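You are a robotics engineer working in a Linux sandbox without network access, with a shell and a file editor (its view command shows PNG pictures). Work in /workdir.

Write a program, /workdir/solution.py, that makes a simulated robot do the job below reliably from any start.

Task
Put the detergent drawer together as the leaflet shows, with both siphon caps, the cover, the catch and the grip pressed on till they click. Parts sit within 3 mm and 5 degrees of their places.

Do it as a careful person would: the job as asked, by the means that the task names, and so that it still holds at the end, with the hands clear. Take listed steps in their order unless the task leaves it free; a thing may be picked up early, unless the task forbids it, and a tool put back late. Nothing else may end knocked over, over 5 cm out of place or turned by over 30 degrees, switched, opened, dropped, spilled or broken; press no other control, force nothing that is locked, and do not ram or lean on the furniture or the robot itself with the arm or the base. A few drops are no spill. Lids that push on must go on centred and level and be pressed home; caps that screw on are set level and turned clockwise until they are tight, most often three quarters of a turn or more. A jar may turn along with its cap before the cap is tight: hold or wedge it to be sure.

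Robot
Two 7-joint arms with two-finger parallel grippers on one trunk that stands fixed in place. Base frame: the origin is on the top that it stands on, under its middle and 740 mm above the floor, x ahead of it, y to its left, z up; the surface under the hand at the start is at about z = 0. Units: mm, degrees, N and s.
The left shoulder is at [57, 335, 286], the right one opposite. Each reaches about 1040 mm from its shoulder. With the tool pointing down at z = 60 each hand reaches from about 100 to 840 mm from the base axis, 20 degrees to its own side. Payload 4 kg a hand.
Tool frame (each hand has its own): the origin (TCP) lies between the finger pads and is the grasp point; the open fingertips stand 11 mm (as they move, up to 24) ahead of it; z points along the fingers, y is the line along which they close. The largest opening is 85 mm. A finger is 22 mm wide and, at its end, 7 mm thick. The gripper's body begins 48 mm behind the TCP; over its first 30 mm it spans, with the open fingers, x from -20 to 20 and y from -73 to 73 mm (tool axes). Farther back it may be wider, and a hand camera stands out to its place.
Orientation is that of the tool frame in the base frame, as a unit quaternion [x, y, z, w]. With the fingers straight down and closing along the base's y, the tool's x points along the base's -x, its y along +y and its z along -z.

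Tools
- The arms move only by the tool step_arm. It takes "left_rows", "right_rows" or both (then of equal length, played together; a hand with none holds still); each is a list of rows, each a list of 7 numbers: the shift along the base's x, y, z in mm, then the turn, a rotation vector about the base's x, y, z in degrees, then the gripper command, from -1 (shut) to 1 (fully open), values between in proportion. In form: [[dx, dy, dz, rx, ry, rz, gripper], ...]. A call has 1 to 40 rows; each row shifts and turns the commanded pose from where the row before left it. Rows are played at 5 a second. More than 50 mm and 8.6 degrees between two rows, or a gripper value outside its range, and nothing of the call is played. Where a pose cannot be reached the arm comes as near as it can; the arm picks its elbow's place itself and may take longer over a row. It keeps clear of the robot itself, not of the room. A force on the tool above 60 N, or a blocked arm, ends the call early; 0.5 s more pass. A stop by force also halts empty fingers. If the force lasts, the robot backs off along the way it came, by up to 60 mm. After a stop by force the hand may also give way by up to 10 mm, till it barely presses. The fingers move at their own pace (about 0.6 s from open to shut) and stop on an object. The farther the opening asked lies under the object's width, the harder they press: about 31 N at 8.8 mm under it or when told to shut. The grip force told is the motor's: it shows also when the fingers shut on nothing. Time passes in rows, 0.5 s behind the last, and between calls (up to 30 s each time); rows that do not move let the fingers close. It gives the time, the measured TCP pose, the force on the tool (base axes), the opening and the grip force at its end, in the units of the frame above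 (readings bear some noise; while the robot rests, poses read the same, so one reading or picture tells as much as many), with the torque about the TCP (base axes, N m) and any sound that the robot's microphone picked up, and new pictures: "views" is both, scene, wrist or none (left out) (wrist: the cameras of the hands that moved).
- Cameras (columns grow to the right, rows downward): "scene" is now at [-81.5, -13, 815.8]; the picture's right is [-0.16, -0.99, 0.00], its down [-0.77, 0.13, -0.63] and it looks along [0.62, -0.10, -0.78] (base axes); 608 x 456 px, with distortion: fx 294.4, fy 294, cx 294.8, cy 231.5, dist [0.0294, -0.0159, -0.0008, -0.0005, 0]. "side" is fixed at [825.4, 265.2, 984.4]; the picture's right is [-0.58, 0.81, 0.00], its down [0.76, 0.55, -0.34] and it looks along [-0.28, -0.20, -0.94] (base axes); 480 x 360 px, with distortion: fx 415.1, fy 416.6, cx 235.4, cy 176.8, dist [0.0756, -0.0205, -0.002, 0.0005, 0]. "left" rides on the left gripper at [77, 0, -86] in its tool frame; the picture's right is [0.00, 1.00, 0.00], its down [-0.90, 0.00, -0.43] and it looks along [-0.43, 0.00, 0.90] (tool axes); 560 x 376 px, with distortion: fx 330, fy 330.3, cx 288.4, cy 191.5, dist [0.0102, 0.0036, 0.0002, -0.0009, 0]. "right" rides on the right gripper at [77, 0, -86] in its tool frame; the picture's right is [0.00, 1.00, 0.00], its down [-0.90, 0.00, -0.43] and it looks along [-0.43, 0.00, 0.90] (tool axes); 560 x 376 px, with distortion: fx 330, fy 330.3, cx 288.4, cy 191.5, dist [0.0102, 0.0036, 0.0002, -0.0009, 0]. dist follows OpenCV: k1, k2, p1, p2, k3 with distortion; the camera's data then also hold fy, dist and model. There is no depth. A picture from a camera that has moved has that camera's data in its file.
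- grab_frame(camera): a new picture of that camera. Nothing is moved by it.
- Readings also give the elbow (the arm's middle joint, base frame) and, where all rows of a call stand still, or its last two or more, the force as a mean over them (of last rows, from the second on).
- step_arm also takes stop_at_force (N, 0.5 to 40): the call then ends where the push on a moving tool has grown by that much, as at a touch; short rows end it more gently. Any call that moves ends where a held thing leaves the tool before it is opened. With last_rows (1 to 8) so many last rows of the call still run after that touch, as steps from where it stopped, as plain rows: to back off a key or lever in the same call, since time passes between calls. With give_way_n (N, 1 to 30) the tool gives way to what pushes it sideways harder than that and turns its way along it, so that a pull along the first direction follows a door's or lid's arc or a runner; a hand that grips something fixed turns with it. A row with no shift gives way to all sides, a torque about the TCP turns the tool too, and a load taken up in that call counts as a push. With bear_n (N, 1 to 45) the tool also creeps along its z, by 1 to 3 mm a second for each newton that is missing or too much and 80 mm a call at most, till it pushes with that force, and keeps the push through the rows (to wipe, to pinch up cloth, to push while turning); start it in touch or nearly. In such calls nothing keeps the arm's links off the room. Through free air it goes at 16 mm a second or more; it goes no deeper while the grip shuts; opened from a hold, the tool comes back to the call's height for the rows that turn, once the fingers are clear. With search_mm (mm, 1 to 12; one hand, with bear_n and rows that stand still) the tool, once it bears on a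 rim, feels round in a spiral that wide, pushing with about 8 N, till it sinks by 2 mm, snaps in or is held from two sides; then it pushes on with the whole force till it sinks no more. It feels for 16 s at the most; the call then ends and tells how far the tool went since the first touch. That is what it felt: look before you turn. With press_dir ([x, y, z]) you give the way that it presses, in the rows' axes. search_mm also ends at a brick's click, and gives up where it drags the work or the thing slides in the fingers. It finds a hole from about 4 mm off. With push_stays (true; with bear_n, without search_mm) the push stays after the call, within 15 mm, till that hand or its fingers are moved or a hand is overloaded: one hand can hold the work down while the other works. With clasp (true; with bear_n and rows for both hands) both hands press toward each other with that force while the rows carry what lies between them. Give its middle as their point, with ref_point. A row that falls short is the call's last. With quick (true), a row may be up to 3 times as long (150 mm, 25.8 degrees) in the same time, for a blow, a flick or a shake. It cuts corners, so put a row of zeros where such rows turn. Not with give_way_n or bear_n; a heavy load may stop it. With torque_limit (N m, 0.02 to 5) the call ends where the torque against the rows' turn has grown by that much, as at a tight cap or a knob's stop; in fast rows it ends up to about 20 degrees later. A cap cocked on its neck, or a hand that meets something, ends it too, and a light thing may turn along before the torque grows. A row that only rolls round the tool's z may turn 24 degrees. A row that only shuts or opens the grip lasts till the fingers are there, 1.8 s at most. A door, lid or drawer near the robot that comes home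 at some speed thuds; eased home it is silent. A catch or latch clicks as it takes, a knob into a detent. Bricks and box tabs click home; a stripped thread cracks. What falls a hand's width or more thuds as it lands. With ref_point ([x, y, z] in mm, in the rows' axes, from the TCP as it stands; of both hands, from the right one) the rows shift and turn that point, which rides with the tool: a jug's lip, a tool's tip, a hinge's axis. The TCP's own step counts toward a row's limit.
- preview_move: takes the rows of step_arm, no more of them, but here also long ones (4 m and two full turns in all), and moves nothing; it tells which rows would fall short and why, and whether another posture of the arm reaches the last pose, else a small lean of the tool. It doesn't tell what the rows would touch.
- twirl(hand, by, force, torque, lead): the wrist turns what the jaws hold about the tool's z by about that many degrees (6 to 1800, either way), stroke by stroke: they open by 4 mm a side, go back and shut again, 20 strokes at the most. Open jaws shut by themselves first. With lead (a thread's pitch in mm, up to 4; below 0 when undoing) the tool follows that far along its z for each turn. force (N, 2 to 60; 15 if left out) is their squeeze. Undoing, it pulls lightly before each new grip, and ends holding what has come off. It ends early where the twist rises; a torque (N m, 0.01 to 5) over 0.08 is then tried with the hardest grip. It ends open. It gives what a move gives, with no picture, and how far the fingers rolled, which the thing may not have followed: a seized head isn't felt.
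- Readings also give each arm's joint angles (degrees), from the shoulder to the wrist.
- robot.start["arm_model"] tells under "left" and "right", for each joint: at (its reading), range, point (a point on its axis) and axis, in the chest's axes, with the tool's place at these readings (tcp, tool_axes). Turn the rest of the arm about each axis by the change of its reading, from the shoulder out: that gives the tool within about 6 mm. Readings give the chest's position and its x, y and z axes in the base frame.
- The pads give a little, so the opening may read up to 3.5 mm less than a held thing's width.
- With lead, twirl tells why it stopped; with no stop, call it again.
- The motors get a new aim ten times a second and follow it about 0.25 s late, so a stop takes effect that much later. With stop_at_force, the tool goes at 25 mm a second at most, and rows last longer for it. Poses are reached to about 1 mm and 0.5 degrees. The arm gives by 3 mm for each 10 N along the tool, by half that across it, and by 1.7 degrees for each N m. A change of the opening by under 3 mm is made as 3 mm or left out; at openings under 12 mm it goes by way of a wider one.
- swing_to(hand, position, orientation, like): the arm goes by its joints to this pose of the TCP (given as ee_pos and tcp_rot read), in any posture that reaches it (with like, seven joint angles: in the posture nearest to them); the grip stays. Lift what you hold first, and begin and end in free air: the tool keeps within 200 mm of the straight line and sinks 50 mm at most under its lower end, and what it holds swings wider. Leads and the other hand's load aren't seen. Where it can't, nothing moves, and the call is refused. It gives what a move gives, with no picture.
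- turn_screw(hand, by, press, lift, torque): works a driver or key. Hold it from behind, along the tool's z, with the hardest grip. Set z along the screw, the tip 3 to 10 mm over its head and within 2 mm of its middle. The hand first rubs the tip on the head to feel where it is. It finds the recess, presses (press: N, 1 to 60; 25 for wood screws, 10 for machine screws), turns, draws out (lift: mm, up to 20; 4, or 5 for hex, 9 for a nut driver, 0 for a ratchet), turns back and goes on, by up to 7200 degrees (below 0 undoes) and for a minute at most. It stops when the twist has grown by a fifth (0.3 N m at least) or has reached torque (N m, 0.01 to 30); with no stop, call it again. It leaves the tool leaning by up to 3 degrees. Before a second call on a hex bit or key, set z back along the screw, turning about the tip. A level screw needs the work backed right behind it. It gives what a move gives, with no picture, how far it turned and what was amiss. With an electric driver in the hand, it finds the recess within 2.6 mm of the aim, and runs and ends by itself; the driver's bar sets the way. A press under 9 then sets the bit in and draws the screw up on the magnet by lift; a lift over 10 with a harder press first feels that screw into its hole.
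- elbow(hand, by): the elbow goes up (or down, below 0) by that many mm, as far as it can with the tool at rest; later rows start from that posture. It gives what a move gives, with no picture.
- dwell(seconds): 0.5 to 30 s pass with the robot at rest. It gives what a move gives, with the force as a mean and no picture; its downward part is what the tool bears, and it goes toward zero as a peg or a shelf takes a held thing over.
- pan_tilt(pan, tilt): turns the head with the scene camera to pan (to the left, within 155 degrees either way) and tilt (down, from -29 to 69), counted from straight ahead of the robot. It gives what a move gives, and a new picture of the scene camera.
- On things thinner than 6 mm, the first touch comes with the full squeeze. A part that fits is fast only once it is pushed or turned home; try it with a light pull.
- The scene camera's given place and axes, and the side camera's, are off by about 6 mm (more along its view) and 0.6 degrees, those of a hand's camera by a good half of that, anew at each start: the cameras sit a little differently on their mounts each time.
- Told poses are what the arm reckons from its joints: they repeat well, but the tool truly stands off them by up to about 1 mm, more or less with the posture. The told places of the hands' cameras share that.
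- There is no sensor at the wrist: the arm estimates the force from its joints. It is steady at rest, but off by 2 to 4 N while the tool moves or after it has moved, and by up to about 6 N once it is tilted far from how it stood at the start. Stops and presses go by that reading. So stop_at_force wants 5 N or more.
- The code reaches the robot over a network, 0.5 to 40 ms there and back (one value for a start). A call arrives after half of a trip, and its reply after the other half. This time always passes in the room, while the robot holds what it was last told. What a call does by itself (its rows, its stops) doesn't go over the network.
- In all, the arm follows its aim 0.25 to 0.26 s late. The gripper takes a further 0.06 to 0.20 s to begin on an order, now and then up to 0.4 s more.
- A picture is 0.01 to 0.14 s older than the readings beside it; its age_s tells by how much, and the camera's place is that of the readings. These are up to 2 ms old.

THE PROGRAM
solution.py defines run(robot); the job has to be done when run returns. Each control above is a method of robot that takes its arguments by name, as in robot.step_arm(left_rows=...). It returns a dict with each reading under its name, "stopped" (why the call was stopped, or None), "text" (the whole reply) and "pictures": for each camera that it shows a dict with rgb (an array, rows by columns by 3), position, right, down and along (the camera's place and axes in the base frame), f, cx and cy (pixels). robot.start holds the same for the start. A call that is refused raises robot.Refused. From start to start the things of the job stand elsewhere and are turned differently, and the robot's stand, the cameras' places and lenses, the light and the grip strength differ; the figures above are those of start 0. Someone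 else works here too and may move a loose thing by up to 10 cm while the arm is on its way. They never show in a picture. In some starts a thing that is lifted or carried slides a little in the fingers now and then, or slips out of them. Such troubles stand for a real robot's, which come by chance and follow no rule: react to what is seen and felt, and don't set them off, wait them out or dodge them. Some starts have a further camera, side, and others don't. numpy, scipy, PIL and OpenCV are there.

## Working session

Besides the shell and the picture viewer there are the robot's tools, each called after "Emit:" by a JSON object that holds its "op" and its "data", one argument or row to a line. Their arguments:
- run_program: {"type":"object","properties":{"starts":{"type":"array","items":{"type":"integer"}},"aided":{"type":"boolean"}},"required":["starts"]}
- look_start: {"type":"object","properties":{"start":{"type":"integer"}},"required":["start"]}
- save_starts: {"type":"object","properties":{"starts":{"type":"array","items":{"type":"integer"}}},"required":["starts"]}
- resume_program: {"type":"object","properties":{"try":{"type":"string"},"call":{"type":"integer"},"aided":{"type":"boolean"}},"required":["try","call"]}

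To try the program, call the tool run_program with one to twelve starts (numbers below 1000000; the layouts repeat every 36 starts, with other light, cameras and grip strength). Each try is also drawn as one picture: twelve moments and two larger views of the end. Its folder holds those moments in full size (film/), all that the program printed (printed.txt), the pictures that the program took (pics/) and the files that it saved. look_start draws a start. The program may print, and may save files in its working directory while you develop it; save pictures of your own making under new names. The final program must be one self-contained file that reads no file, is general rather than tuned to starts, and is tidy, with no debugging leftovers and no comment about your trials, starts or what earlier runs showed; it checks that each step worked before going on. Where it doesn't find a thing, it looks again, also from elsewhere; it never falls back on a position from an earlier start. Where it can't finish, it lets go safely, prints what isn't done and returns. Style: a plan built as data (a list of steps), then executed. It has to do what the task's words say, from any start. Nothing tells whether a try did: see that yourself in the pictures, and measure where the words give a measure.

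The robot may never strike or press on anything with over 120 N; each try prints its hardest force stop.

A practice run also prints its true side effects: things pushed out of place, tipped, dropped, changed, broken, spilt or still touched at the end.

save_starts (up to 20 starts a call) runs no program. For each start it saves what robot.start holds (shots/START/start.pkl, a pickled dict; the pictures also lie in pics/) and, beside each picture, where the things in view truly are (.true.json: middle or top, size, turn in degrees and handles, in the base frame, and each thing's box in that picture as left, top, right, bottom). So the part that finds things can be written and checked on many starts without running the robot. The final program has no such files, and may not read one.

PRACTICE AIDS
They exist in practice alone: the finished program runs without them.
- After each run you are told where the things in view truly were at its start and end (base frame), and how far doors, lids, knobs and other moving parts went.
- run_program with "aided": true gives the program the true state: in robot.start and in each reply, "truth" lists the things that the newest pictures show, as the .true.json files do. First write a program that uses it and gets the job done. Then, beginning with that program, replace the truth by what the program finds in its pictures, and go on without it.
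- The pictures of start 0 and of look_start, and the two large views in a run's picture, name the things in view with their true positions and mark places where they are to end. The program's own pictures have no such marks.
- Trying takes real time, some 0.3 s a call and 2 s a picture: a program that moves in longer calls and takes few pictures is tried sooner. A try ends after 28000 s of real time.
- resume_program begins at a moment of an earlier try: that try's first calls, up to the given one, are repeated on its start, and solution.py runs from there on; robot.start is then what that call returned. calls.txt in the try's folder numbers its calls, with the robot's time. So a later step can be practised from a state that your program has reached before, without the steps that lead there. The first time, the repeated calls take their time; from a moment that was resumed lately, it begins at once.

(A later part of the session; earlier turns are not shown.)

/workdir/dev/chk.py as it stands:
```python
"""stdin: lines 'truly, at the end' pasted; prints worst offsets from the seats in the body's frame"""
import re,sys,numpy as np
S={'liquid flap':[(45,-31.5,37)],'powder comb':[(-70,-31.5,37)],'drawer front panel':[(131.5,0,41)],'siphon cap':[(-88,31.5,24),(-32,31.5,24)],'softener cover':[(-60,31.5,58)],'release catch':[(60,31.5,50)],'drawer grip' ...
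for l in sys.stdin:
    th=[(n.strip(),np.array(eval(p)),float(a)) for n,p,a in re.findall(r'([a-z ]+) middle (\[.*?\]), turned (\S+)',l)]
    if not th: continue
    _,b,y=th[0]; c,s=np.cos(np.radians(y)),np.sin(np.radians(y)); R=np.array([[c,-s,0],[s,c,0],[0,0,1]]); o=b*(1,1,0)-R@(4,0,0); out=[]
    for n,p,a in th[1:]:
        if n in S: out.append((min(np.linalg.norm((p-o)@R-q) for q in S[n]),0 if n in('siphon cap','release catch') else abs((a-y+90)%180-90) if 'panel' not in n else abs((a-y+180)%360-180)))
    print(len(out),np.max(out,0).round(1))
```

Emit:
{"op": "run_program", "data": {
  "starts": [109,110,111,112,113,114,115,116,117,118,119,120]
}}

```text
start 109: the program ran to its end; ended at 600 s after 319 calls; force stops 0; side effects: none; picture: runs/042_start109/film.png
truly, at the start (base frame, mm): detergent drawer body middle [272.0, 536.0, 26.0], turned 35.0 degrees; liquid flap middle [433.0, 485.0, 38.0], turned -148.0 degrees; powder comb middle [475.0, 512.0, 38.0], turned -148.0 degrees; drawer front panel middle [161.0, 182.0, 40.0], turned -61.0 degrees; siphon cap middle [545.0, 431.0, 9.0], turned -56.0 degrees; siphon cap middle [430.0, 321.0, 9.0], turned -21.0 degrees; softener cover middle [269.0, 331.0, 13.0], turned -126.0 degrees; release catch middle [611.0, 461.0, 10.0], turned 150.0 degrees; drawer grip middle [265.0, 155.0, 8.0], turned 138.0 degrees; slotted drying stand middle [454.0, 498.0, 9.0], turned -148.0 degrees; medium bamboo cane middle [576.0, 647.0, 17.0], turned -135.0 degrees; detergent drawer leaflet middle [538.0, 147.0, 133.0], turned -145.0 degrees; thick bamboo cane middle [607.0, 678.0, 19.0], turned -135.0 degrees; thin bamboo cane middle [638.0, 709.0, 16.0], turned -135.0 degrees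; cane rest middle [654.0, 725.0, 7.0], turned -135.0 degrees; thin bamboo cane middle [669.0, 741.0, 16.0], turned -135.0 degrees
truly, at the end (base frame, mm): detergent drawer body middle [275.0, 539.0, 26.0], turned 35.0 degrees; liquid flap middle [326.0, 537.0, 37.0], turned -145.0 degrees; powder comb middle [232.0, 471.0, 37.0], turned -145.0 degrees; drawer front panel middle [379.0, 611.0, 41.0], turned 35.0 degrees; siphon cap middle [181.0, 512.0, 24.0], turned 51.0 degrees; siphon cap middle [227.0, 544.0, 24.0], turned -56.0 degrees; softener cover middle [204.0, 528.0, 58.0], turned -145.0 degrees; release catch middle [302.0, 596.0, 50.0], turned -175.0 degrees; drawer grip middle [383.0, 614.0, 79.0], turned -145.0 degrees

start 110: the program ran to its end; ended at 576 s after 311 calls; force stops 0; side effects: none; picture: runs/042_start110/film.png
truly, at the start (base frame, mm): detergent drawer body middle [393.0, 114.0, 26.0], turned 0.0 degrees; liquid flap middle [699.0, 53.0, 38.0], turned -166.0 degrees; powder comb middle [748.0, 65.0, 38.0], turned -166.0 degrees; drawer front panel middle [143.0, -51.0, 40.0], turned 7.0 degrees; siphon cap middle [648.0, -106.0, 9.0], turned -25.0 degrees; siphon cap middle [357.0, -156.0, 9.0], turned 104.0 degrees; softener cover middle [504.0, -119.0, 13.0], turned 124.0 degrees; release catch middle [166.0, 87.0, 10.0], turned 70.0 degrees; drawer grip middle [260.0, -38.0, 8.0], turned 137.0 degrees; detergent drawer leaflet middle [429.0, -341.0, 133.0], turned 171.0 degrees
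truly, at the end (base frame, mm): detergent drawer body middle [392.0, 118.0, 26.0], turned 1.0 degrees; liquid flap middle [433.0, 86.0, 37.0], turned -180.0 degrees; powder comb middle [318.0, 85.0, 37.0], turned -179.0 degrees; drawer front panel middle [520.0, 119.0, 41.0], turned 1.0 degrees; siphon cap middle [300.0, 148.0, 24.0], turned 165.0 degrees; siphon cap middle [356.0, 149.0, 24.0], turned 1.0 degrees; softener cover middle [328.0, 149.0, 58.0], turned -179.0 degrees; release catch middle [448.0, 150.0, 50.0], turned 144.0 degrees; drawer grip middle [524.0, 119.0, 79.0], turned 180.0 degrees

start 111: the program ran to its end; ended at 629 s after 315 calls; force stops 0; side effects: none; picture: runs/042_start111/film.png
truly, at the start (base frame, mm): detergent drawer body middle [392.0, 358.0, 26.0], turned -134.0 degrees; liquid flap middle [574.0, 427.0, 38.0], turned -127.0 degrees; powder comb middle [604.0, 466.0, 38.0], turned -127.0 degrees; drawer front panel middle [176.0, 412.0, 40.0], turned 69.0 degrees; siphon cap middle [599.0, 286.0, 9.0], turned -151.0 degrees; siphon cap middle [679.0, 500.0, 9.0], turned -169.0 degrees; softener cover middle [489.0, 240.0, 13.0], turned -163.0 degrees; release catch middle [273.0, 165.0, 10.0], turned 17.0 degrees; drawer grip middle [379.0, 122.0, 8.0], turned -134.0 degrees; detergent drawer leaflet middle [685.0, 141.0, 133.0], turned -124.0 degrees; slotted drying stand middle [589.0, 447.0, 9.0], turned -127.0 degrees; medium bamboo cane middle [682.0, 612.0, 17.0], turned -135.0 degrees; thick bamboo cane middle [713.0, 643.0, 19.0], turned -135.0 degrees; thin bamboo cane middle [744.0, 674.0, 16.0], turned -135.0 degrees
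truly, at the end (base frame, mm): detergent drawer body middle [390.0, 359.0, 26.0], turned -133.0 degrees; liquid flap middle [339.0, 350.0, 37.0], turned -133.0 degrees; powder comb middle [417.0, 434.0, 37.0], turned -133.0 degrees; drawer front panel middle [302.0, 265.0, 41.0], turned -133.0 degrees; siphon cap middle [475.0, 405.0, 24.0], turned 150.0 degrees; siphon cap middle [437.0, 364.0, 24.0], turned 127.0 degrees; softener cover middle [456.0, 384.0, 58.0], turned -133.0 degrees; release catch middle [375.0, 296.0, 50.0], turned -41.0 degrees; drawer grip middle [299.0, 262.0, 79.0], turned -132.0 degrees

start 112: the program ran to its end; ended at 593 s after 314 calls; force stops 0; side effects: none; picture: runs/042_start112/film.png
truly, at the start (base frame, mm): detergent drawer body middle [515.0, 134.0, 26.0], turned -98.0 degrees; liquid flap middle [656.0, 73.0, 38.0], turned -164.0 degrees; powder comb middle [704.0, 87.0, 38.0], turned -164.0 degrees; drawer front panel middle [329.0, 110.0, 40.0], turned -13.0 degrees; siphon cap middle [682.0, -92.0, 9.0], turned 161.0 degrees; siphon cap middle [385.0, -70.0, 9.0], turned 94.0 degrees; softener cover middle [553.0, -93.0, 13.0], turned 144.0 degrees; release catch middle [233.0, -69.0, 10.0], turned 118.0 degrees; drawer grip middle [199.0, -167.0, 8.0], turned -124.0 degrees; detergent drawer leaflet middle [556.0, -326.0, 133.0], turned -170.0 degrees; slotted drying stand middle [680.0, 80.0, 9.0], turned -164.0 degrees
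truly, at the end (base frame, mm): detergent drawer body middle [517.0, 134.0, 26.0], turned -99.0 degrees; liquid flap middle [480.0, 98.0, 37.0], turned -99.0 degrees; powder comb middle [497.0, 212.0, 37.0], turned -99.0 degrees; drawer front panel middle [497.0, 7.0, 41.0], turned -99.0 degrees; siphon cap middle [553.0, 165.0, 24.0], turned 81.0 degrees; siphon cap middle [562.0, 220.0, 24.0], turned 170.0 degrees; softener cover middle [558.0, 192.0, 58.0], turned -99.0 degrees; release catch middle [539.0, 74.0, 50.0], turned 109.0 degrees; drawer grip middle [497.0, 3.0, 79.0], turned -99.0 degrees

start 113: the program ran to its end; ended at 826 s after 398 calls; force stops 0; side effects: none; picture: runs/042_start113/film.png
truly, at the start (base frame, mm): detergent drawer body middle [612.0, 157.0, 26.0], turned 84.0 degrees; liquid flap middle [781.0, -44.0, 38.0], turned 178.0 degrees; powder comb middle [831.0, -46.0, 38.0], turned 178.0 degrees; drawer front panel middle [319.0, 25.0, 40.0], turned -90.0 degrees; siphon cap middle [611.0, -145.0, 9.0], turned 56.0 degrees; siphon cap middle [715.0, -145.0, 9.0], turned 102.0 degrees; softener cover middle [619.0, -67.0, 13.0], turned 175.0 degrees; release catch middle [364.0, -132.0, 10.0], turned -169.0 degrees; drawer grip middle [370.0, -55.0, 8.0], turned -153.0 degrees; detergent drawer leaflet middle [533.0, -307.0, 133.0], turned 180.0 degrees
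truly, at the end (base frame, mm): detergent drawer body middle [616.0, 153.0, 26.0], turned 83.0 degrees; liquid flap middle [652.0, 190.0, 37.0], turned -97.0 degrees; powder comb middle [638.0, 76.0, 37.0], turned -97.0 degrees; drawer front panel middle [630.0, 280.0, 41.0], turned 83.0 degrees; siphon cap middle [574.0, 65.0, 24.0], turned -81.0 degrees; siphon cap middle [580.0, 121.0, 24.0], turned 152.0 degrees; softener cover middle [577.0, 93.0, 58.0], turned -97.0 degrees; release catch middle [591.0, 212.0, 50.0], turned -85.0 degrees; drawer grip middle [631.0, 285.0, 79.0], turned -97.0 degrees

start 114: the program ran to its end; ended at 778 s after 435 calls; force stops 0; side effects: none; picture: runs/042_start114/film.png
truly, at the start (base frame, mm): detergent drawer body middle [501.0, 164.0, 26.0], turned 46.0 degrees; liquid flap middle [720.0, 25.0, 38.0], turned 175.0 degrees; powder comb middle [770.0, 20.0, 38.0], turned 175.0 degrees; drawer front panel middle [232.0, 159.0, 40.0], turned 88.0 degrees; siphon cap middle [748.0, -157.0, 9.0], turned -95.0 degrees; siphon cap middle [664.0, -93.0, 9.0], turned -73.0 degrees; softener cover middle [530.0, -57.0, 13.0], turned -155.0 degrees; release catch middle [278.0, -5.0, 10.0], turned -27.0 degrees; drawer grip middle [312.0, 61.0, 8.0], turned 86.0 degrees; detergent drawer leaflet middle [417.0, -275.0, 133.0], turned 167.0 degrees; slotted drying stand middle [745.0, 23.0, 9.0], turned 175.0 degrees
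truly, at the end (base frame, mm): detergent drawer body middle [504.0, 159.0, 26.0], turned 45.0 degrees; liquid flap middle [555.0, 165.0, 37.0], turned -135.0 degrees; powder comb middle [473.0, 84.0, 37.0], turned -135.0 degrees; drawer front panel middle [594.0, 249.0, 41.0], turned 45.0 degrees; siphon cap middle [456.0, 155.0, 24.0], turned 119.0 degrees; siphon cap middle [416.0, 115.0, 24.0], turned -59.0 degrees; softener cover middle [436.0, 135.0, 58.0], turned -135.0 degrees; release catch middle [521.0, 220.0, 50.0], turned -57.0 degrees; drawer grip middle [597.0, 252.0, 79.0], turned 45.0 degrees

start 115: the program ran to its end; ended at 698 s after 351 calls; force stops 0; side effects: none; picture: runs/042_start115/film.png
truly, at the start (base frame, mm): detergent drawer body middle [578.0, 123.0, 26.0], turned 95.0 degrees; liquid flap middle [715.0, 37.0, 38.0], turned -170.0 degrees; powder comb middle [764.0, 45.0, 38.0], turned -170.0 degrees; drawer front panel middle [276.0, 56.0, 40.0], turned 10.0 degrees; siphon cap middle [530.0, -59.0, 9.0], turned 111.0 degrees; siphon cap middle [821.0, -69.0, 9.0], turned 22.0 degrees; softener cover middle [629.0, -85.0, 13.0], turned 177.0 degrees; release catch middle [731.0, -127.0, 10.0], turned -32.0 degrees; drawer grip middle [406.0, -43.0, 8.0], turned 128.0 degrees; detergent drawer leaflet middle [523.0, -334.0, 133.0], turned 172.0 degrees
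truly, at the end (base frame, mm): detergent drawer body middle [583.0, 122.0, 26.0], turned 97.0 degrees; liquid flap middle [610.0, 165.0, 37.0], turned -83.0 degrees; powder comb middle [624.0, 51.0, 37.0], turned -83.0 degrees; drawer front panel middle [568.0, 248.0, 41.0], turned 97.0 degrees; siphon cap middle [563.0, 26.0, 24.0], turned 117.0 degrees; siphon cap middle [556.0, 82.0, 24.0], turned 113.0 degrees; softener cover middle [559.0, 54.0, 58.0], turned -83.0 degrees; release catch middle [545.0, 173.0, 50.0], turned 5.0 degrees; drawer grip middle [567.0, 253.0, 79.0], turned 97.0 degrees

start 116: the program ran to its end; ended at 577 s after 310 calls; force stops 0; side effects: none; picture: runs/042_start116/film.png
truly, at the start (base frame, mm): detergent drawer body middle [510.0, 131.0, 26.0], turned 167.0 degrees; liquid flap middle [697.0, 92.0, 38.0], turned -171.0 degrees; powder comb middle [746.0, 100.0, 38.0], turned -171.0 degrees; drawer front panel middle [245.0, 184.0, 40.0], turned -122.0 degrees; siphon cap middle [814.0, 10.0, 9.0], turned 82.0 degrees; siphon cap middle [550.0, -62.0, 9.0], turned -180.0 degrees; softener cover middle [238.0, -84.0, 13.0], turned -15.0 degrees; release catch middle [604.0, -45.0, 10.0], turned -10.0 degrees; drawer grip middle [429.0, -35.0, 8.0], turned 114.0 degrees; detergent drawer leaflet middle [519.0, -293.0, 133.0], turned -172.0 degrees; slotted drying stand middle [722.0, 96.0, 9.0], turned -171.0 degrees
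truly, at the end (base frame, mm): detergent drawer body middle [511.0, 133.0, 26.0], turned 170.0 degrees; liquid flap middle [476.0, 171.0, 37.0], turned 170.0 degrees; powder comb middle [590.0, 151.0, 37.0], turned 170.0 degrees; drawer front panel middle [386.0, 156.0, 41.0], turned 170.0 degrees; siphon cap middle [542.0, 96.0, 24.0], turned -68.0 degrees; siphon cap middle [597.0, 86.0, 24.0], turned 93.0 degrees; softener cover middle [569.0, 91.0, 58.0], turned -10.0 degrees; release catch middle [451.0, 112.0, 50.0], turned -110.0 degrees; drawer grip middle [382.0, 156.0, 79.0], turned 170.0 degrees

start 117: the program ran to its end; ended at 671 s after 368 calls; force stops 0; side effects: none; picture: runs/042_start117/film.png
truly, at the start (base frame, mm): detergent drawer body middle [224.0, 527.0, 26.0], turned 180.0 degrees; liquid flap middle [524.0, 583.0, 38.0], turned -153.0 degrees; powder comb middle [569.0, 605.0, 38.0], turned -153.0 degrees; drawer front panel middle [294.0, 219.0, 40.0], turned 177.0 degrees; siphon cap middle [530.0, 456.0, 9.0], turned -178.0 degrees; siphon cap middle [646.0, 437.0, 9.0], turned -145.0 degrees; softener cover middle [441.0, 398.0, 13.0], turned 135.0 degrees; release catch middle [446.0, 620.0, 10.0], turned 104.0 degrees; drawer grip middle [367.0, 324.0, 8.0], turned 48.0 degrees; detergent drawer leaflet middle [522.0, 161.0, 133.0], turned -136.0 degrees; slotted drying stand middle [547.0, 594.0, 9.0], turned -153.0 degrees; medium bamboo cane middle [611.0, 683.0, 17.0], turned -135.0 degrees
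truly, at the end (base frame, mm): detergent drawer body middle [225.0, 529.0, 26.0], turned -180.0 degrees; liquid flap middle [184.0, 560.0, 37.0], turned -180.0 degrees; powder comb middle [299.0, 561.0, 37.0], turned -180.0 degrees; drawer front panel middle [97.0, 529.0, 41.0], turned -180.0 degrees; siphon cap middle [317.0, 498.0, 24.0], turned -164.0 degrees; siphon cap middle [261.0, 498.0, 24.0], turned -15.0 degrees; softener cover middle [289.0, 498.0, 58.0], turned -180.0 degrees; release catch middle [169.0, 498.0, 50.0], turned 180.0 degrees; drawer grip middle [93.0, 529.0, 79.0], turned -180.0 degrees

start 118: the program ran to its end; ended at 570 s after 304 calls; force stops 0; side effects: none; picture: runs/042_start118/film.png
truly, at the start (base frame, mm): detergent drawer body middle [432.0, 160.0, 26.0], turned 11.0 degrees; liquid flap middle [660.0, 11.0, 38.0], turned -161.0 degrees; powder comb middle [708.0, 27.0, 38.0], turned -161.0 degrees; drawer front panel middle [258.0, -20.0, 40.0], turned 9.0 degrees; siphon cap middle [537.0, -48.0, 9.0], turned -174.0 degrees; siphon cap middle [534.0, 32.0, 9.0], turned 103.0 degrees; softener cover middle [419.0, -21.0, 13.0], turned -164.0 degrees; release catch middle [602.0, 207.0, 10.0], turned -4.0 degrees; drawer grip middle [130.0, 16.0, 8.0], turned 35.0 degrees; detergent drawer leaflet middle [470.0, -293.0, 133.0], turned -176.0 degrees; slotted drying stand middle [684.0, 19.0, 9.0], turned -161.0 degrees
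truly, at the end (base frame, mm): detergent drawer body middle [432.0, 159.0, 26.0], turned 11.0 degrees; liquid flap middle [478.0, 135.0, 37.0], turned -169.0 degrees; powder comb middle [365.0, 114.0, 37.0], turned -169.0 degrees; drawer front panel middle [558.0, 183.0, 41.0], turned 11.0 degrees; siphon cap middle [336.0, 172.0, 24.0], turned 11.0 degrees; siphon cap middle [391.0, 183.0, 24.0], turned 25.0 degrees; softener cover middle [363.0, 177.0, 58.0], turned -169.0 degrees; release catch middle [481.0, 200.0, 50.0], turned 7.0 degrees; drawer grip middle [562.0, 184.0, 79.0], turned 11.0 degrees

start 119: the program ran to its end; ended at 640 s after 332 calls; force stops 0; side effects: none; picture: runs/042_start119/film.png
truly, at the start (base frame, mm): detergent drawer body middle [417.0, 113.0, 26.0], turned 101.0 degrees; liquid flap middle [689.0, 63.0, 38.0], turned 163.0 degrees; powder comb middle [737.0, 48.0, 38.0], turned 163.0 degrees; drawer front panel middle [223.0, 225.0, 40.0], turned -140.0 degrees; siphon cap middle [304.0, -118.0, 9.0], turned 18.0 degrees; siphon cap middle [501.0, -92.0, 9.0], turned -87.0 degrees; softener cover middle [577.0, 97.0, 13.0], turned -80.0 degrees; release catch middle [452.0, -96.0, 10.0], turned -146.0 degrees; drawer grip middle [218.0, -62.0, 8.0], turned 78.0 degrees; detergent drawer leaflet middle [441.0, -290.0, 133.0], turned 170.0 degrees; slotted drying stand middle [713.0, 55.0, 9.0], turned 163.0 degrees
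truly, at the end (base frame, mm): detergent drawer body middle [418.0, 110.0, 26.0], turned 101.0 degrees; liquid flap middle [441.0, 156.0, 37.0], turned 101.0 degrees; powder comb middle [464.0, 43.0, 37.0], turned 101.0 degrees; drawer front panel middle [393.0, 235.0, 41.0], turned 101.0 degrees; siphon cap middle [395.0, 68.0, 24.0], turned -168.0 degrees; siphon cap middle [406.0, 14.0, 24.0], turned 42.0 degrees; softener cover middle [400.0, 41.0, 58.0], turned -79.0 degrees; release catch middle [376.0, 159.0, 50.0], turned -106.0 degrees; drawer grip middle [393.0, 240.0, 79.0], turned 102.0 degrees

start 120: the program ran to its end; ended at 631 s after 341 calls; force stops 0; side effects: none; picture: runs/042_start120/film.png
truly, at the start (base frame, mm): detergent drawer body middle [562.0, 118.0, 26.0], turned 1.0 degrees; liquid flap middle [762.0, -33.0, 38.0], turned 164.0 degrees; powder comb middle [810.0, -47.0, 38.0], turned 164.0 degrees; drawer front panel middle [305.0, 20.0, 40.0], turned 179.0 degrees; siphon cap middle [696.0, -14.0, 9.0], turned 116.0 degrees; siphon cap middle [525.0, -146.0, 9.0], turned 23.0 degrees; softener cover middle [562.0, -46.0, 13.0], turned -174.0 degrees; release catch middle [392.0, -104.0, 10.0], turned 147.0 degrees; drawer grip middle [308.0, -142.0, 8.0], turned 122.0 degrees; detergent drawer leaflet middle [632.0, -322.0, 133.0], turned -172.0 degrees
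truly, at the end (base frame, mm): detergent drawer body middle [563.0, 120.0, 26.0], turned 1.0 degrees; liquid flap middle [604.0, 89.0, 37.0], turned -179.0 degrees; powder comb middle [489.0, 88.0, 37.0], turned -179.0 degrees; drawer front panel middle [690.0, 122.0, 41.0], turned 1.0 degrees; siphon cap middle [470.0, 150.0, 24.0], turned -89.0 degrees; siphon cap middle [526.0, 151.0, 24.0], turned -178.0 degrees; softener cover middle [498.0, 151.0, 58.0], turned -179.0 degrees; release catch middle [618.0, 153.0, 50.0], turned 103.0 degrees; drawer grip middle [694.0, 122.0, 79.0], turned -179.0 degrees
```

```bash
cd /workdir && md5sum solution.py bak/solution_042.py && for d in runs/042_*; do echo "== $d: printed: [$(cat $d/printed.txt | head -5)]"; done; ls runs/042_start113; head -20 runs/042_start113/calls.txt | cut -c1-200
python dev/chk.py <<'E'
detergent drawer body middle [275.0, 539.0, 26.0], turned 35.0 degrees; liquid flap middle [326.0, 537.0, 37.0], turned -145.0 degrees; powder comb middle [232.0, 471.0, 37.0], turned -145.0 degrees; drawer front panel middle [379.0, 611.0, 41.0], turned 35.0 degrees; siphon cap middle [181.0, 512.0, 24.0], turned 51.0 degrees; siphon cap middle [227.0, 544.0, 24.0], turned -56.0 degrees; softener cover middle [204.0, 528.0, 58.0], turned -145.0 degrees; release catch middle [302.0, 596.0, 50.0], turned -175.0 degrees; drawer grip middle [383.0, 614.0, 79.0], turned -145.0 degrees
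detergent drawer body middle [392.0, 118.0, 26.0], turned 1.0 degrees; liquid flap middle [433.0, 86.0, 37.0], turned -180.0 degrees; powder comb middle [318.0, 85.0, 37.0], turned -179.0 degrees; drawer front panel middle [520.0, 119.0, 41.0], turned 1.0 degrees; siphon cap middle [300.0, 148.0, 24.0], turned 165.0 degrees; siphon cap middle [356.0, 149.0, 24.0], turned 1.0 degrees; softener cover middle [328.0, 149.0, 58.0], turned -179.0 degrees; release catch middle [448.0, 150.0, 50.0], turned 144.0 degrees; drawer grip middle [524.0, 119.0, 79.0], turned 180.0 degrees
detergent drawer body middle [390.0, 359.0, 26.0], turned -133.0 degrees; liquid flap middle [339.0, 350.0, 37.0], turned -133.0 degrees; powder comb middle [417.0, 434.0, 37.0], turned -133.0 degrees; drawer front panel middle [302.0, 265.0, 41.0], turned -133.0 degrees; siphon cap middle [475.0, 405.0, 24.0], turned 150.0 degrees; siphon cap middle [437.0, 364.0, 24.0], turned 127.0 degrees; softener cover middle [456.0, 384.0, 58.0], turned -133.0 degrees; release catch middle [375.0, 296.0, 50.0], turned -41.0 degrees; drawer grip middle [299.0, 262.0, 79.0], turned -132.0 degrees
detergent drawer body middle [517.0, 134.0, 26.0], turned -99.0 degrees; liquid flap middle [480.0, 98.0, 37.0], turned -99.0 degrees; powder comb middle [497.0, 212.0, 37.0], turned -99.0 degrees; drawer front panel middle [497.0, 7.0, 41.0], turned -99.0 degrees; siphon cap middle [553.0, 165.0, 24.0], turned 81.0 degrees; siphon cap middle [562.0, 220.0, 24.0], turned 170.0 degrees; softener cover middle [558.0, 192.0, 58.0], turned -99.0 degrees; release catch middle [539.0, 74.0, 50.0], turned 109.0 degrees; drawer grip middle [497.0, 3.0, 79.0], turned -99.0 degrees
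detergent drawer body middle [616.0, 153.0, 26.0], turned 83.0 degrees; liquid flap middle [652.0, 190.0, 37.0], turned -97.0 degrees; powder comb middle [638.0, 76.0, 37.0], turned -97.0 degrees; drawer front panel middle [630.0, 280.0, 41.0], turned 83.0 degrees; siphon cap middle [574.0, 65.0, 24.0], turned -81.0 degrees; siphon cap middle [580.0, 121.0, 24.0], turned 152.0 degrees; softener cover middle [577.0, 93.0, 58.0], turned -97.0 degrees; release catch middle [591.0, 212.0, 50.0], turned -85.0 degrees; drawer grip middle [631.0, 285.0, 79.0], turned -97.0 degrees
detergent drawer body middle [504.0, 159.0, 26.0], turned 45.0 degrees; liquid flap middle [555.0, 165.0, 37.0], turned -135.0 degrees; powder comb middle [473.0, 84.0, 37.0], turned -135.0 degrees; drawer front panel middle [594.0, 249.0, 41.0], turned 45.0 degrees; siphon cap middle [456.0, 155.0, 24.0], turned 119.0 degrees; siphon cap middle [416.0, 115.0, 24.0], turned -59.0 degrees; softener cover middle [436.0, 135.0, 58.0], turned -135.0 degrees; release catch middle [521.0, 220.0, 50.0], turned -57.0 degrees; drawer grip middle [597.0, 252.0, 79.0], turned 45.0 degrees
detergent drawer body middle [583.0, 122.0, 26.0], turned 97.0 degrees; liquid flap middle [610.0, 165.0, 37.0], turned -83.0 degrees; powder comb middle [624.0, 51.0, 37.0], turned -83.0 degrees; drawer front panel middle [568.0, 248.0, 41.0], turned 97.0 degrees; siphon cap middle [563.0, 26.0, 24.0], turned 117.0 degrees; siphon cap middle [556.0, 82.0, 24.0], turned 113.0 degrees; softener cover middle [559.0, 54.0, 58.0], turned -83.0 degrees; release catch middle [545.0, 173.0, 50.0], turned 5.0 degrees; drawer grip middle [567.0, 253.0, 79.0], turned 97.0 degrees
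detergent drawer body middle [511.0, 133.0, 26.0], turned 170.0 degrees; liquid flap middle [476.0, 171.0, 37.0], turned 170.0 degrees; powder comb middle [590.0, 151.0, 37.0], turned 170.0 degrees; drawer front panel middle [386.0, 156.0, 41.0], turned 170.0 degrees; siphon cap middle [542.0, 96.0, 24.0], turned -68.0 degrees; siphon cap middle [597.0, 86.0, 24.0], turned 93.0 degrees; softener cover middle [569.0, 91.0, 58.0], turned -10.0 degrees; release catch middle [451.0, 112.0, 50.0], turned -110.0 degrees; drawer grip middle [382.0, 156.0, 79.0], turned 170.0 degrees
detergent drawer body middle [225.0, 529.0, 26.0], turned -180.0 degrees; liquid flap middle [184.0, 560.0, 37.0], turned -180.0 degrees; powder comb middle [299.0, 561.0, 37.0], turned -180.0 degrees; drawer front panel middle [97.0, 529.0, 41.0], turned -180.0 degrees; siphon cap middle [317.0, 498.0, 24.0], turned -164.0 degrees; siphon cap middle [261.0, 498.0, 24.0], turned -15.0 degrees; softener cover middle [289.0, 498.0, 58.0], turned -180.0 degrees; release catch middle [169.0, 498.0, 50.0], turned 180.0 degrees; drawer grip middle [93.0, 529.0, 79.0], turned -180.0 degrees
detergent drawer body middle [432.0, 159.0, 26.0], turned 11.0 degrees; liquid flap middle [478.0, 135.0, 37.0], turned -169.0 degrees; powder comb middle [365.0, 114.0, 37.0], turned -169.0 degrees; drawer front panel middle [558.0, 183.0, 41.0], turned 11.0 degrees; siphon cap middle [336.0, 172.0, 24.0], turned 11.0 degrees; siphon cap middle [391.0, 183.0, 24.0], turned 25.0 degrees; softener cover middle [363.0, 177.0, 58.0], turned -169.0 degrees; release catch middle [481.0, 200.0, 50.0], turned 7.0 degrees; drawer grip middle [562.0, 184.0, 79.0], turned 11.0 degrees
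detergent drawer body middle [418.0, 110.0, 26.0], turned 101.0 degrees; liquid flap middle [441.0, 156.0, 37.0], turned 101.0 degrees; powder comb middle [464.0, 43.0, 37.0], turned 101.0 degrees; drawer front panel middle [393.0, 235.0, 41.0], turned 101.0 degrees; siphon cap middle [395.0, 68.0, 24.0], turned -168.0 degrees; siphon cap middle [406.0, 14.0, 24.0], turned 42.0 degrees; softener cover middle [400.0, 41.0, 58.0], turned -79.0 degrees; release catch middle [376.0, 159.0, 50.0], turned -106.0 degrees; drawer grip middle [393.0, 240.0, 79.0], turned 102.0 degrees
detergent drawer body middle [563.0, 120.0, 26.0], turned 1.0 degrees; liquid flap middle [604.0, 89.0, 37.0], turned -179.0 degrees; powder comb middle [489.0, 88.0, 37.0], turned -179.0 degrees; drawer front panel middle [690.0, 122.0, 41.0], turned 1.0 degrees; siphon cap middle [470.0, 150.0, 24.0], turned -89.0 degrees; siphon cap middle [526.0, 151.0, 24.0], turned -178.0 degrees; softener cover middle [498.0, 151.0, 58.0], turned -179.0 degrees; release catch middle [618.0, 153.0, 50.0], turned 103.0 degrees; drawer grip middle [694.0, 122.0, 79.0], turned -179.0 degrees
E
```

```text
d41ec2832d417ad781509ab22ffd16cf  solution.py
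d41ec2832d417ad781509ab22ffd16cf  bak/solution_042.py
== runs/042_start109: printed: []
== runs/042_start110: printed: []
== runs/042_start111: printed: []
== runs/042_start112: printed: []
== runs/042_start113: printed: []
== runs/042_start114: printed: []
== runs/042_start115: printed: []
== runs/042_start116: printed: []
== runs/042_start117: printed: []
== runs/042_start118: printed: []
== runs/042_start119: printed: []
== runs/042_start120: printed: []
calls.txt
film
film.png
pics
printed.txt
solution.py
1 4.4 s swing_to
2 17.0 s swing_to
3 19.7 s swing_to
4 21.1 s swing_to
5 22.1 s dwell
6 22.2 s grab_frame
7 25.1 s swing_to
8 26.1 s dwell
9 26.2 s grab_frame
10 28.6 s swing_to
11 29.7 s dwell
12 29.7 s grab_frame
13 32.5 s swing_to
14 33.5 s dwell
15 33.6 s grab_frame
16 36.3 s swing_to
17 37.3 s dwell
18 37.3 s grab_frame
19 40.6 s swing_to
20 41.6 s dwell
8 [1.2 0. ]
8 [1.4 1. ]
8 [1.6 1. ]
8 [1.3 0. ]
8 [1.8 0. ]
8 [1.4 0. ]
8 [1.7 0. ]
8 [1.1 0. ]
8 [0.5 0. ]
8 [0.9 0. ]
8 [1.4 1. ]
8 [1. 0.]
```

View /workdir/runs/042_start114/film.png

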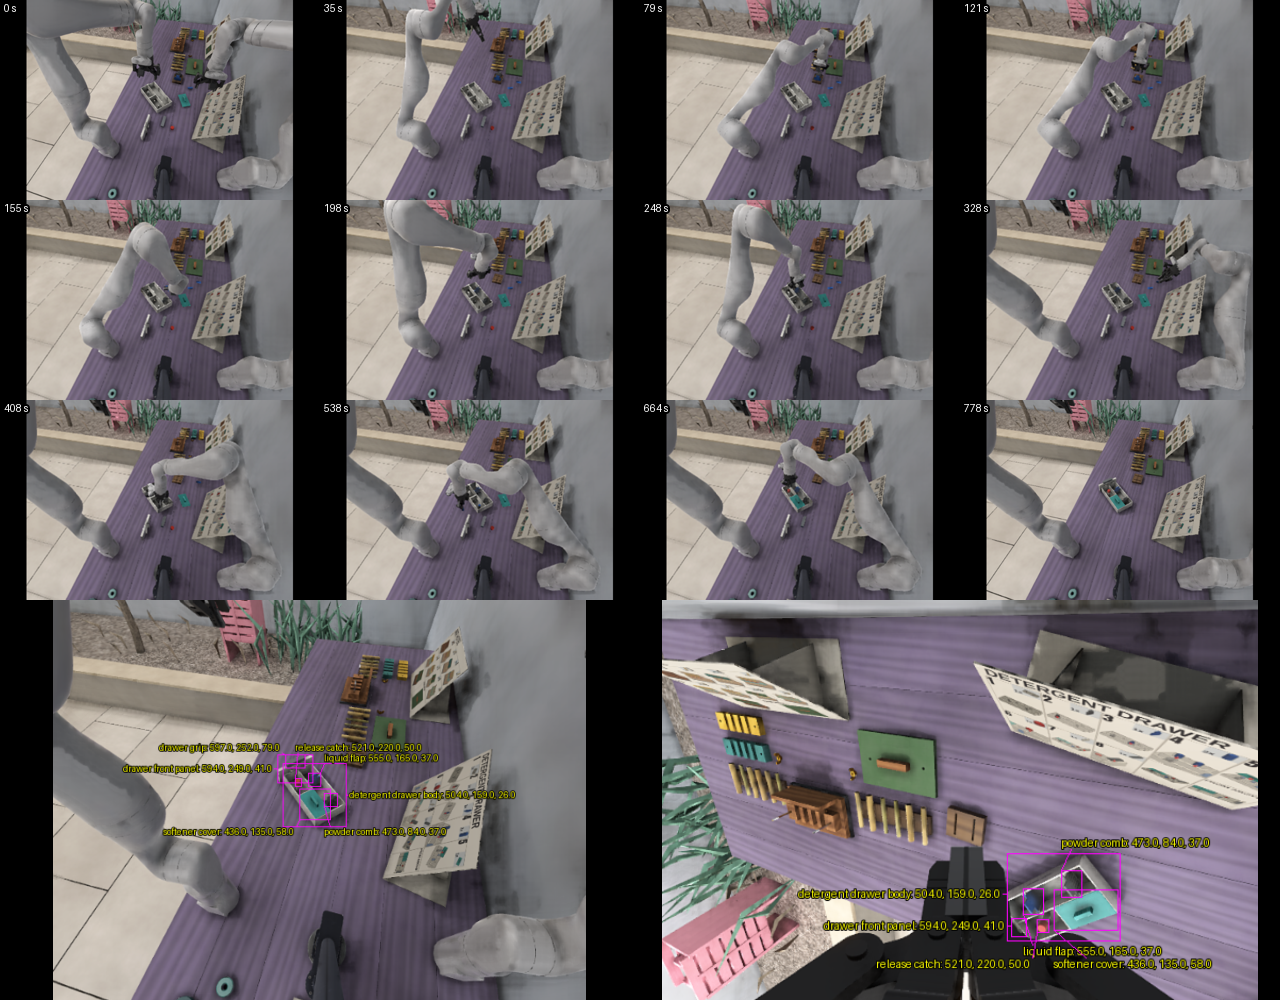

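```bash
cd /workdir && for d in runs/042_*; do echo "$d $(ls $d/pics/*.png | wc -l) $(awk '{print $4}' $d/calls.txt | sort | uniq -c | tr '\n' ' ')"; done; ls runs/042_start114/pics | head -12; awk 'NF>4' runs/042_start*/calls.txt | head; cat > dev/sheet42.py <<'E'
import sys,glob,cv2,numpy as np,os
for s in sys.argv[1:]:
    fs=[f for f in sorted(glob.glob(f'/workdir/runs/042_start{s}/pics/*.png')) if not os.path.basename(f).startswith('000')][6:]
    ims=[]
    for f in fs:
        im=cv2.resize(cv2.imread(f),(200,134),interpolation=cv2.INTER_AREA); cv2.putText(im,os.path.basename(f)[:5],(2,12),0,0.45,(0,255,255),1); ims.append(im)
    while len(ims)%9: ims.append(ims[0]*0)
    cv2.imwrite(f'/workdir/pics/sheet42_{s}.png',np.vstack([np.hstack(ims[k:k+9]) for k in range(0,len(ims),9)]))
E
python dev/sheet42.py 109 110 111 112 113 114 115 116 117 118 119 120
```

```text
runs/042_start109 57      53 dwell      53 grab_frame     145 step_arm      68 swing_to 
runs/042_start110 55      51 dwell      51 grab_frame     141 step_arm      68 swing_to 
runs/042_start111 55      51 dwell      51 grab_frame     139 step_arm      74 swing_to 
runs/042_start112 55      51 dwell      51 grab_frame     140 step_arm      72 swing_to 
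runs/042_start113 64      60 dwell      60 grab_frame     165 step_arm     111 swing_to 
runs/042_start114 76      72 dwell      72 grab_frame     183 step_arm     108 swing_to 
runs/042_start115 58      54 dwell      54 grab_frame     151 step_arm      92 swing_to 
runs/042_start116 55      51 dwell      51 grab_frame     138 step_arm      70 swing_to 
runs/042_start117 62      58 dwell      58 grab_frame     157 step_arm      95 swing_to 
runs/042_start118 55      51 dwell      51 grab_frame     135 step_arm      67 swing_to 
runs/042_start119 58      54 dwell      54 grab_frame     143 step_arm      81 swing_to 
runs/042_start120 59      55 dwell      55 grab_frame     154 step_arm      77 swing_to 
000_left.json
000_left.png
000_right.json
000_right.png
000_scene.json
000_scene.png
000_side.json
000_side.png
008_left.json
008_left.png
011_left.json
011_left.png
```

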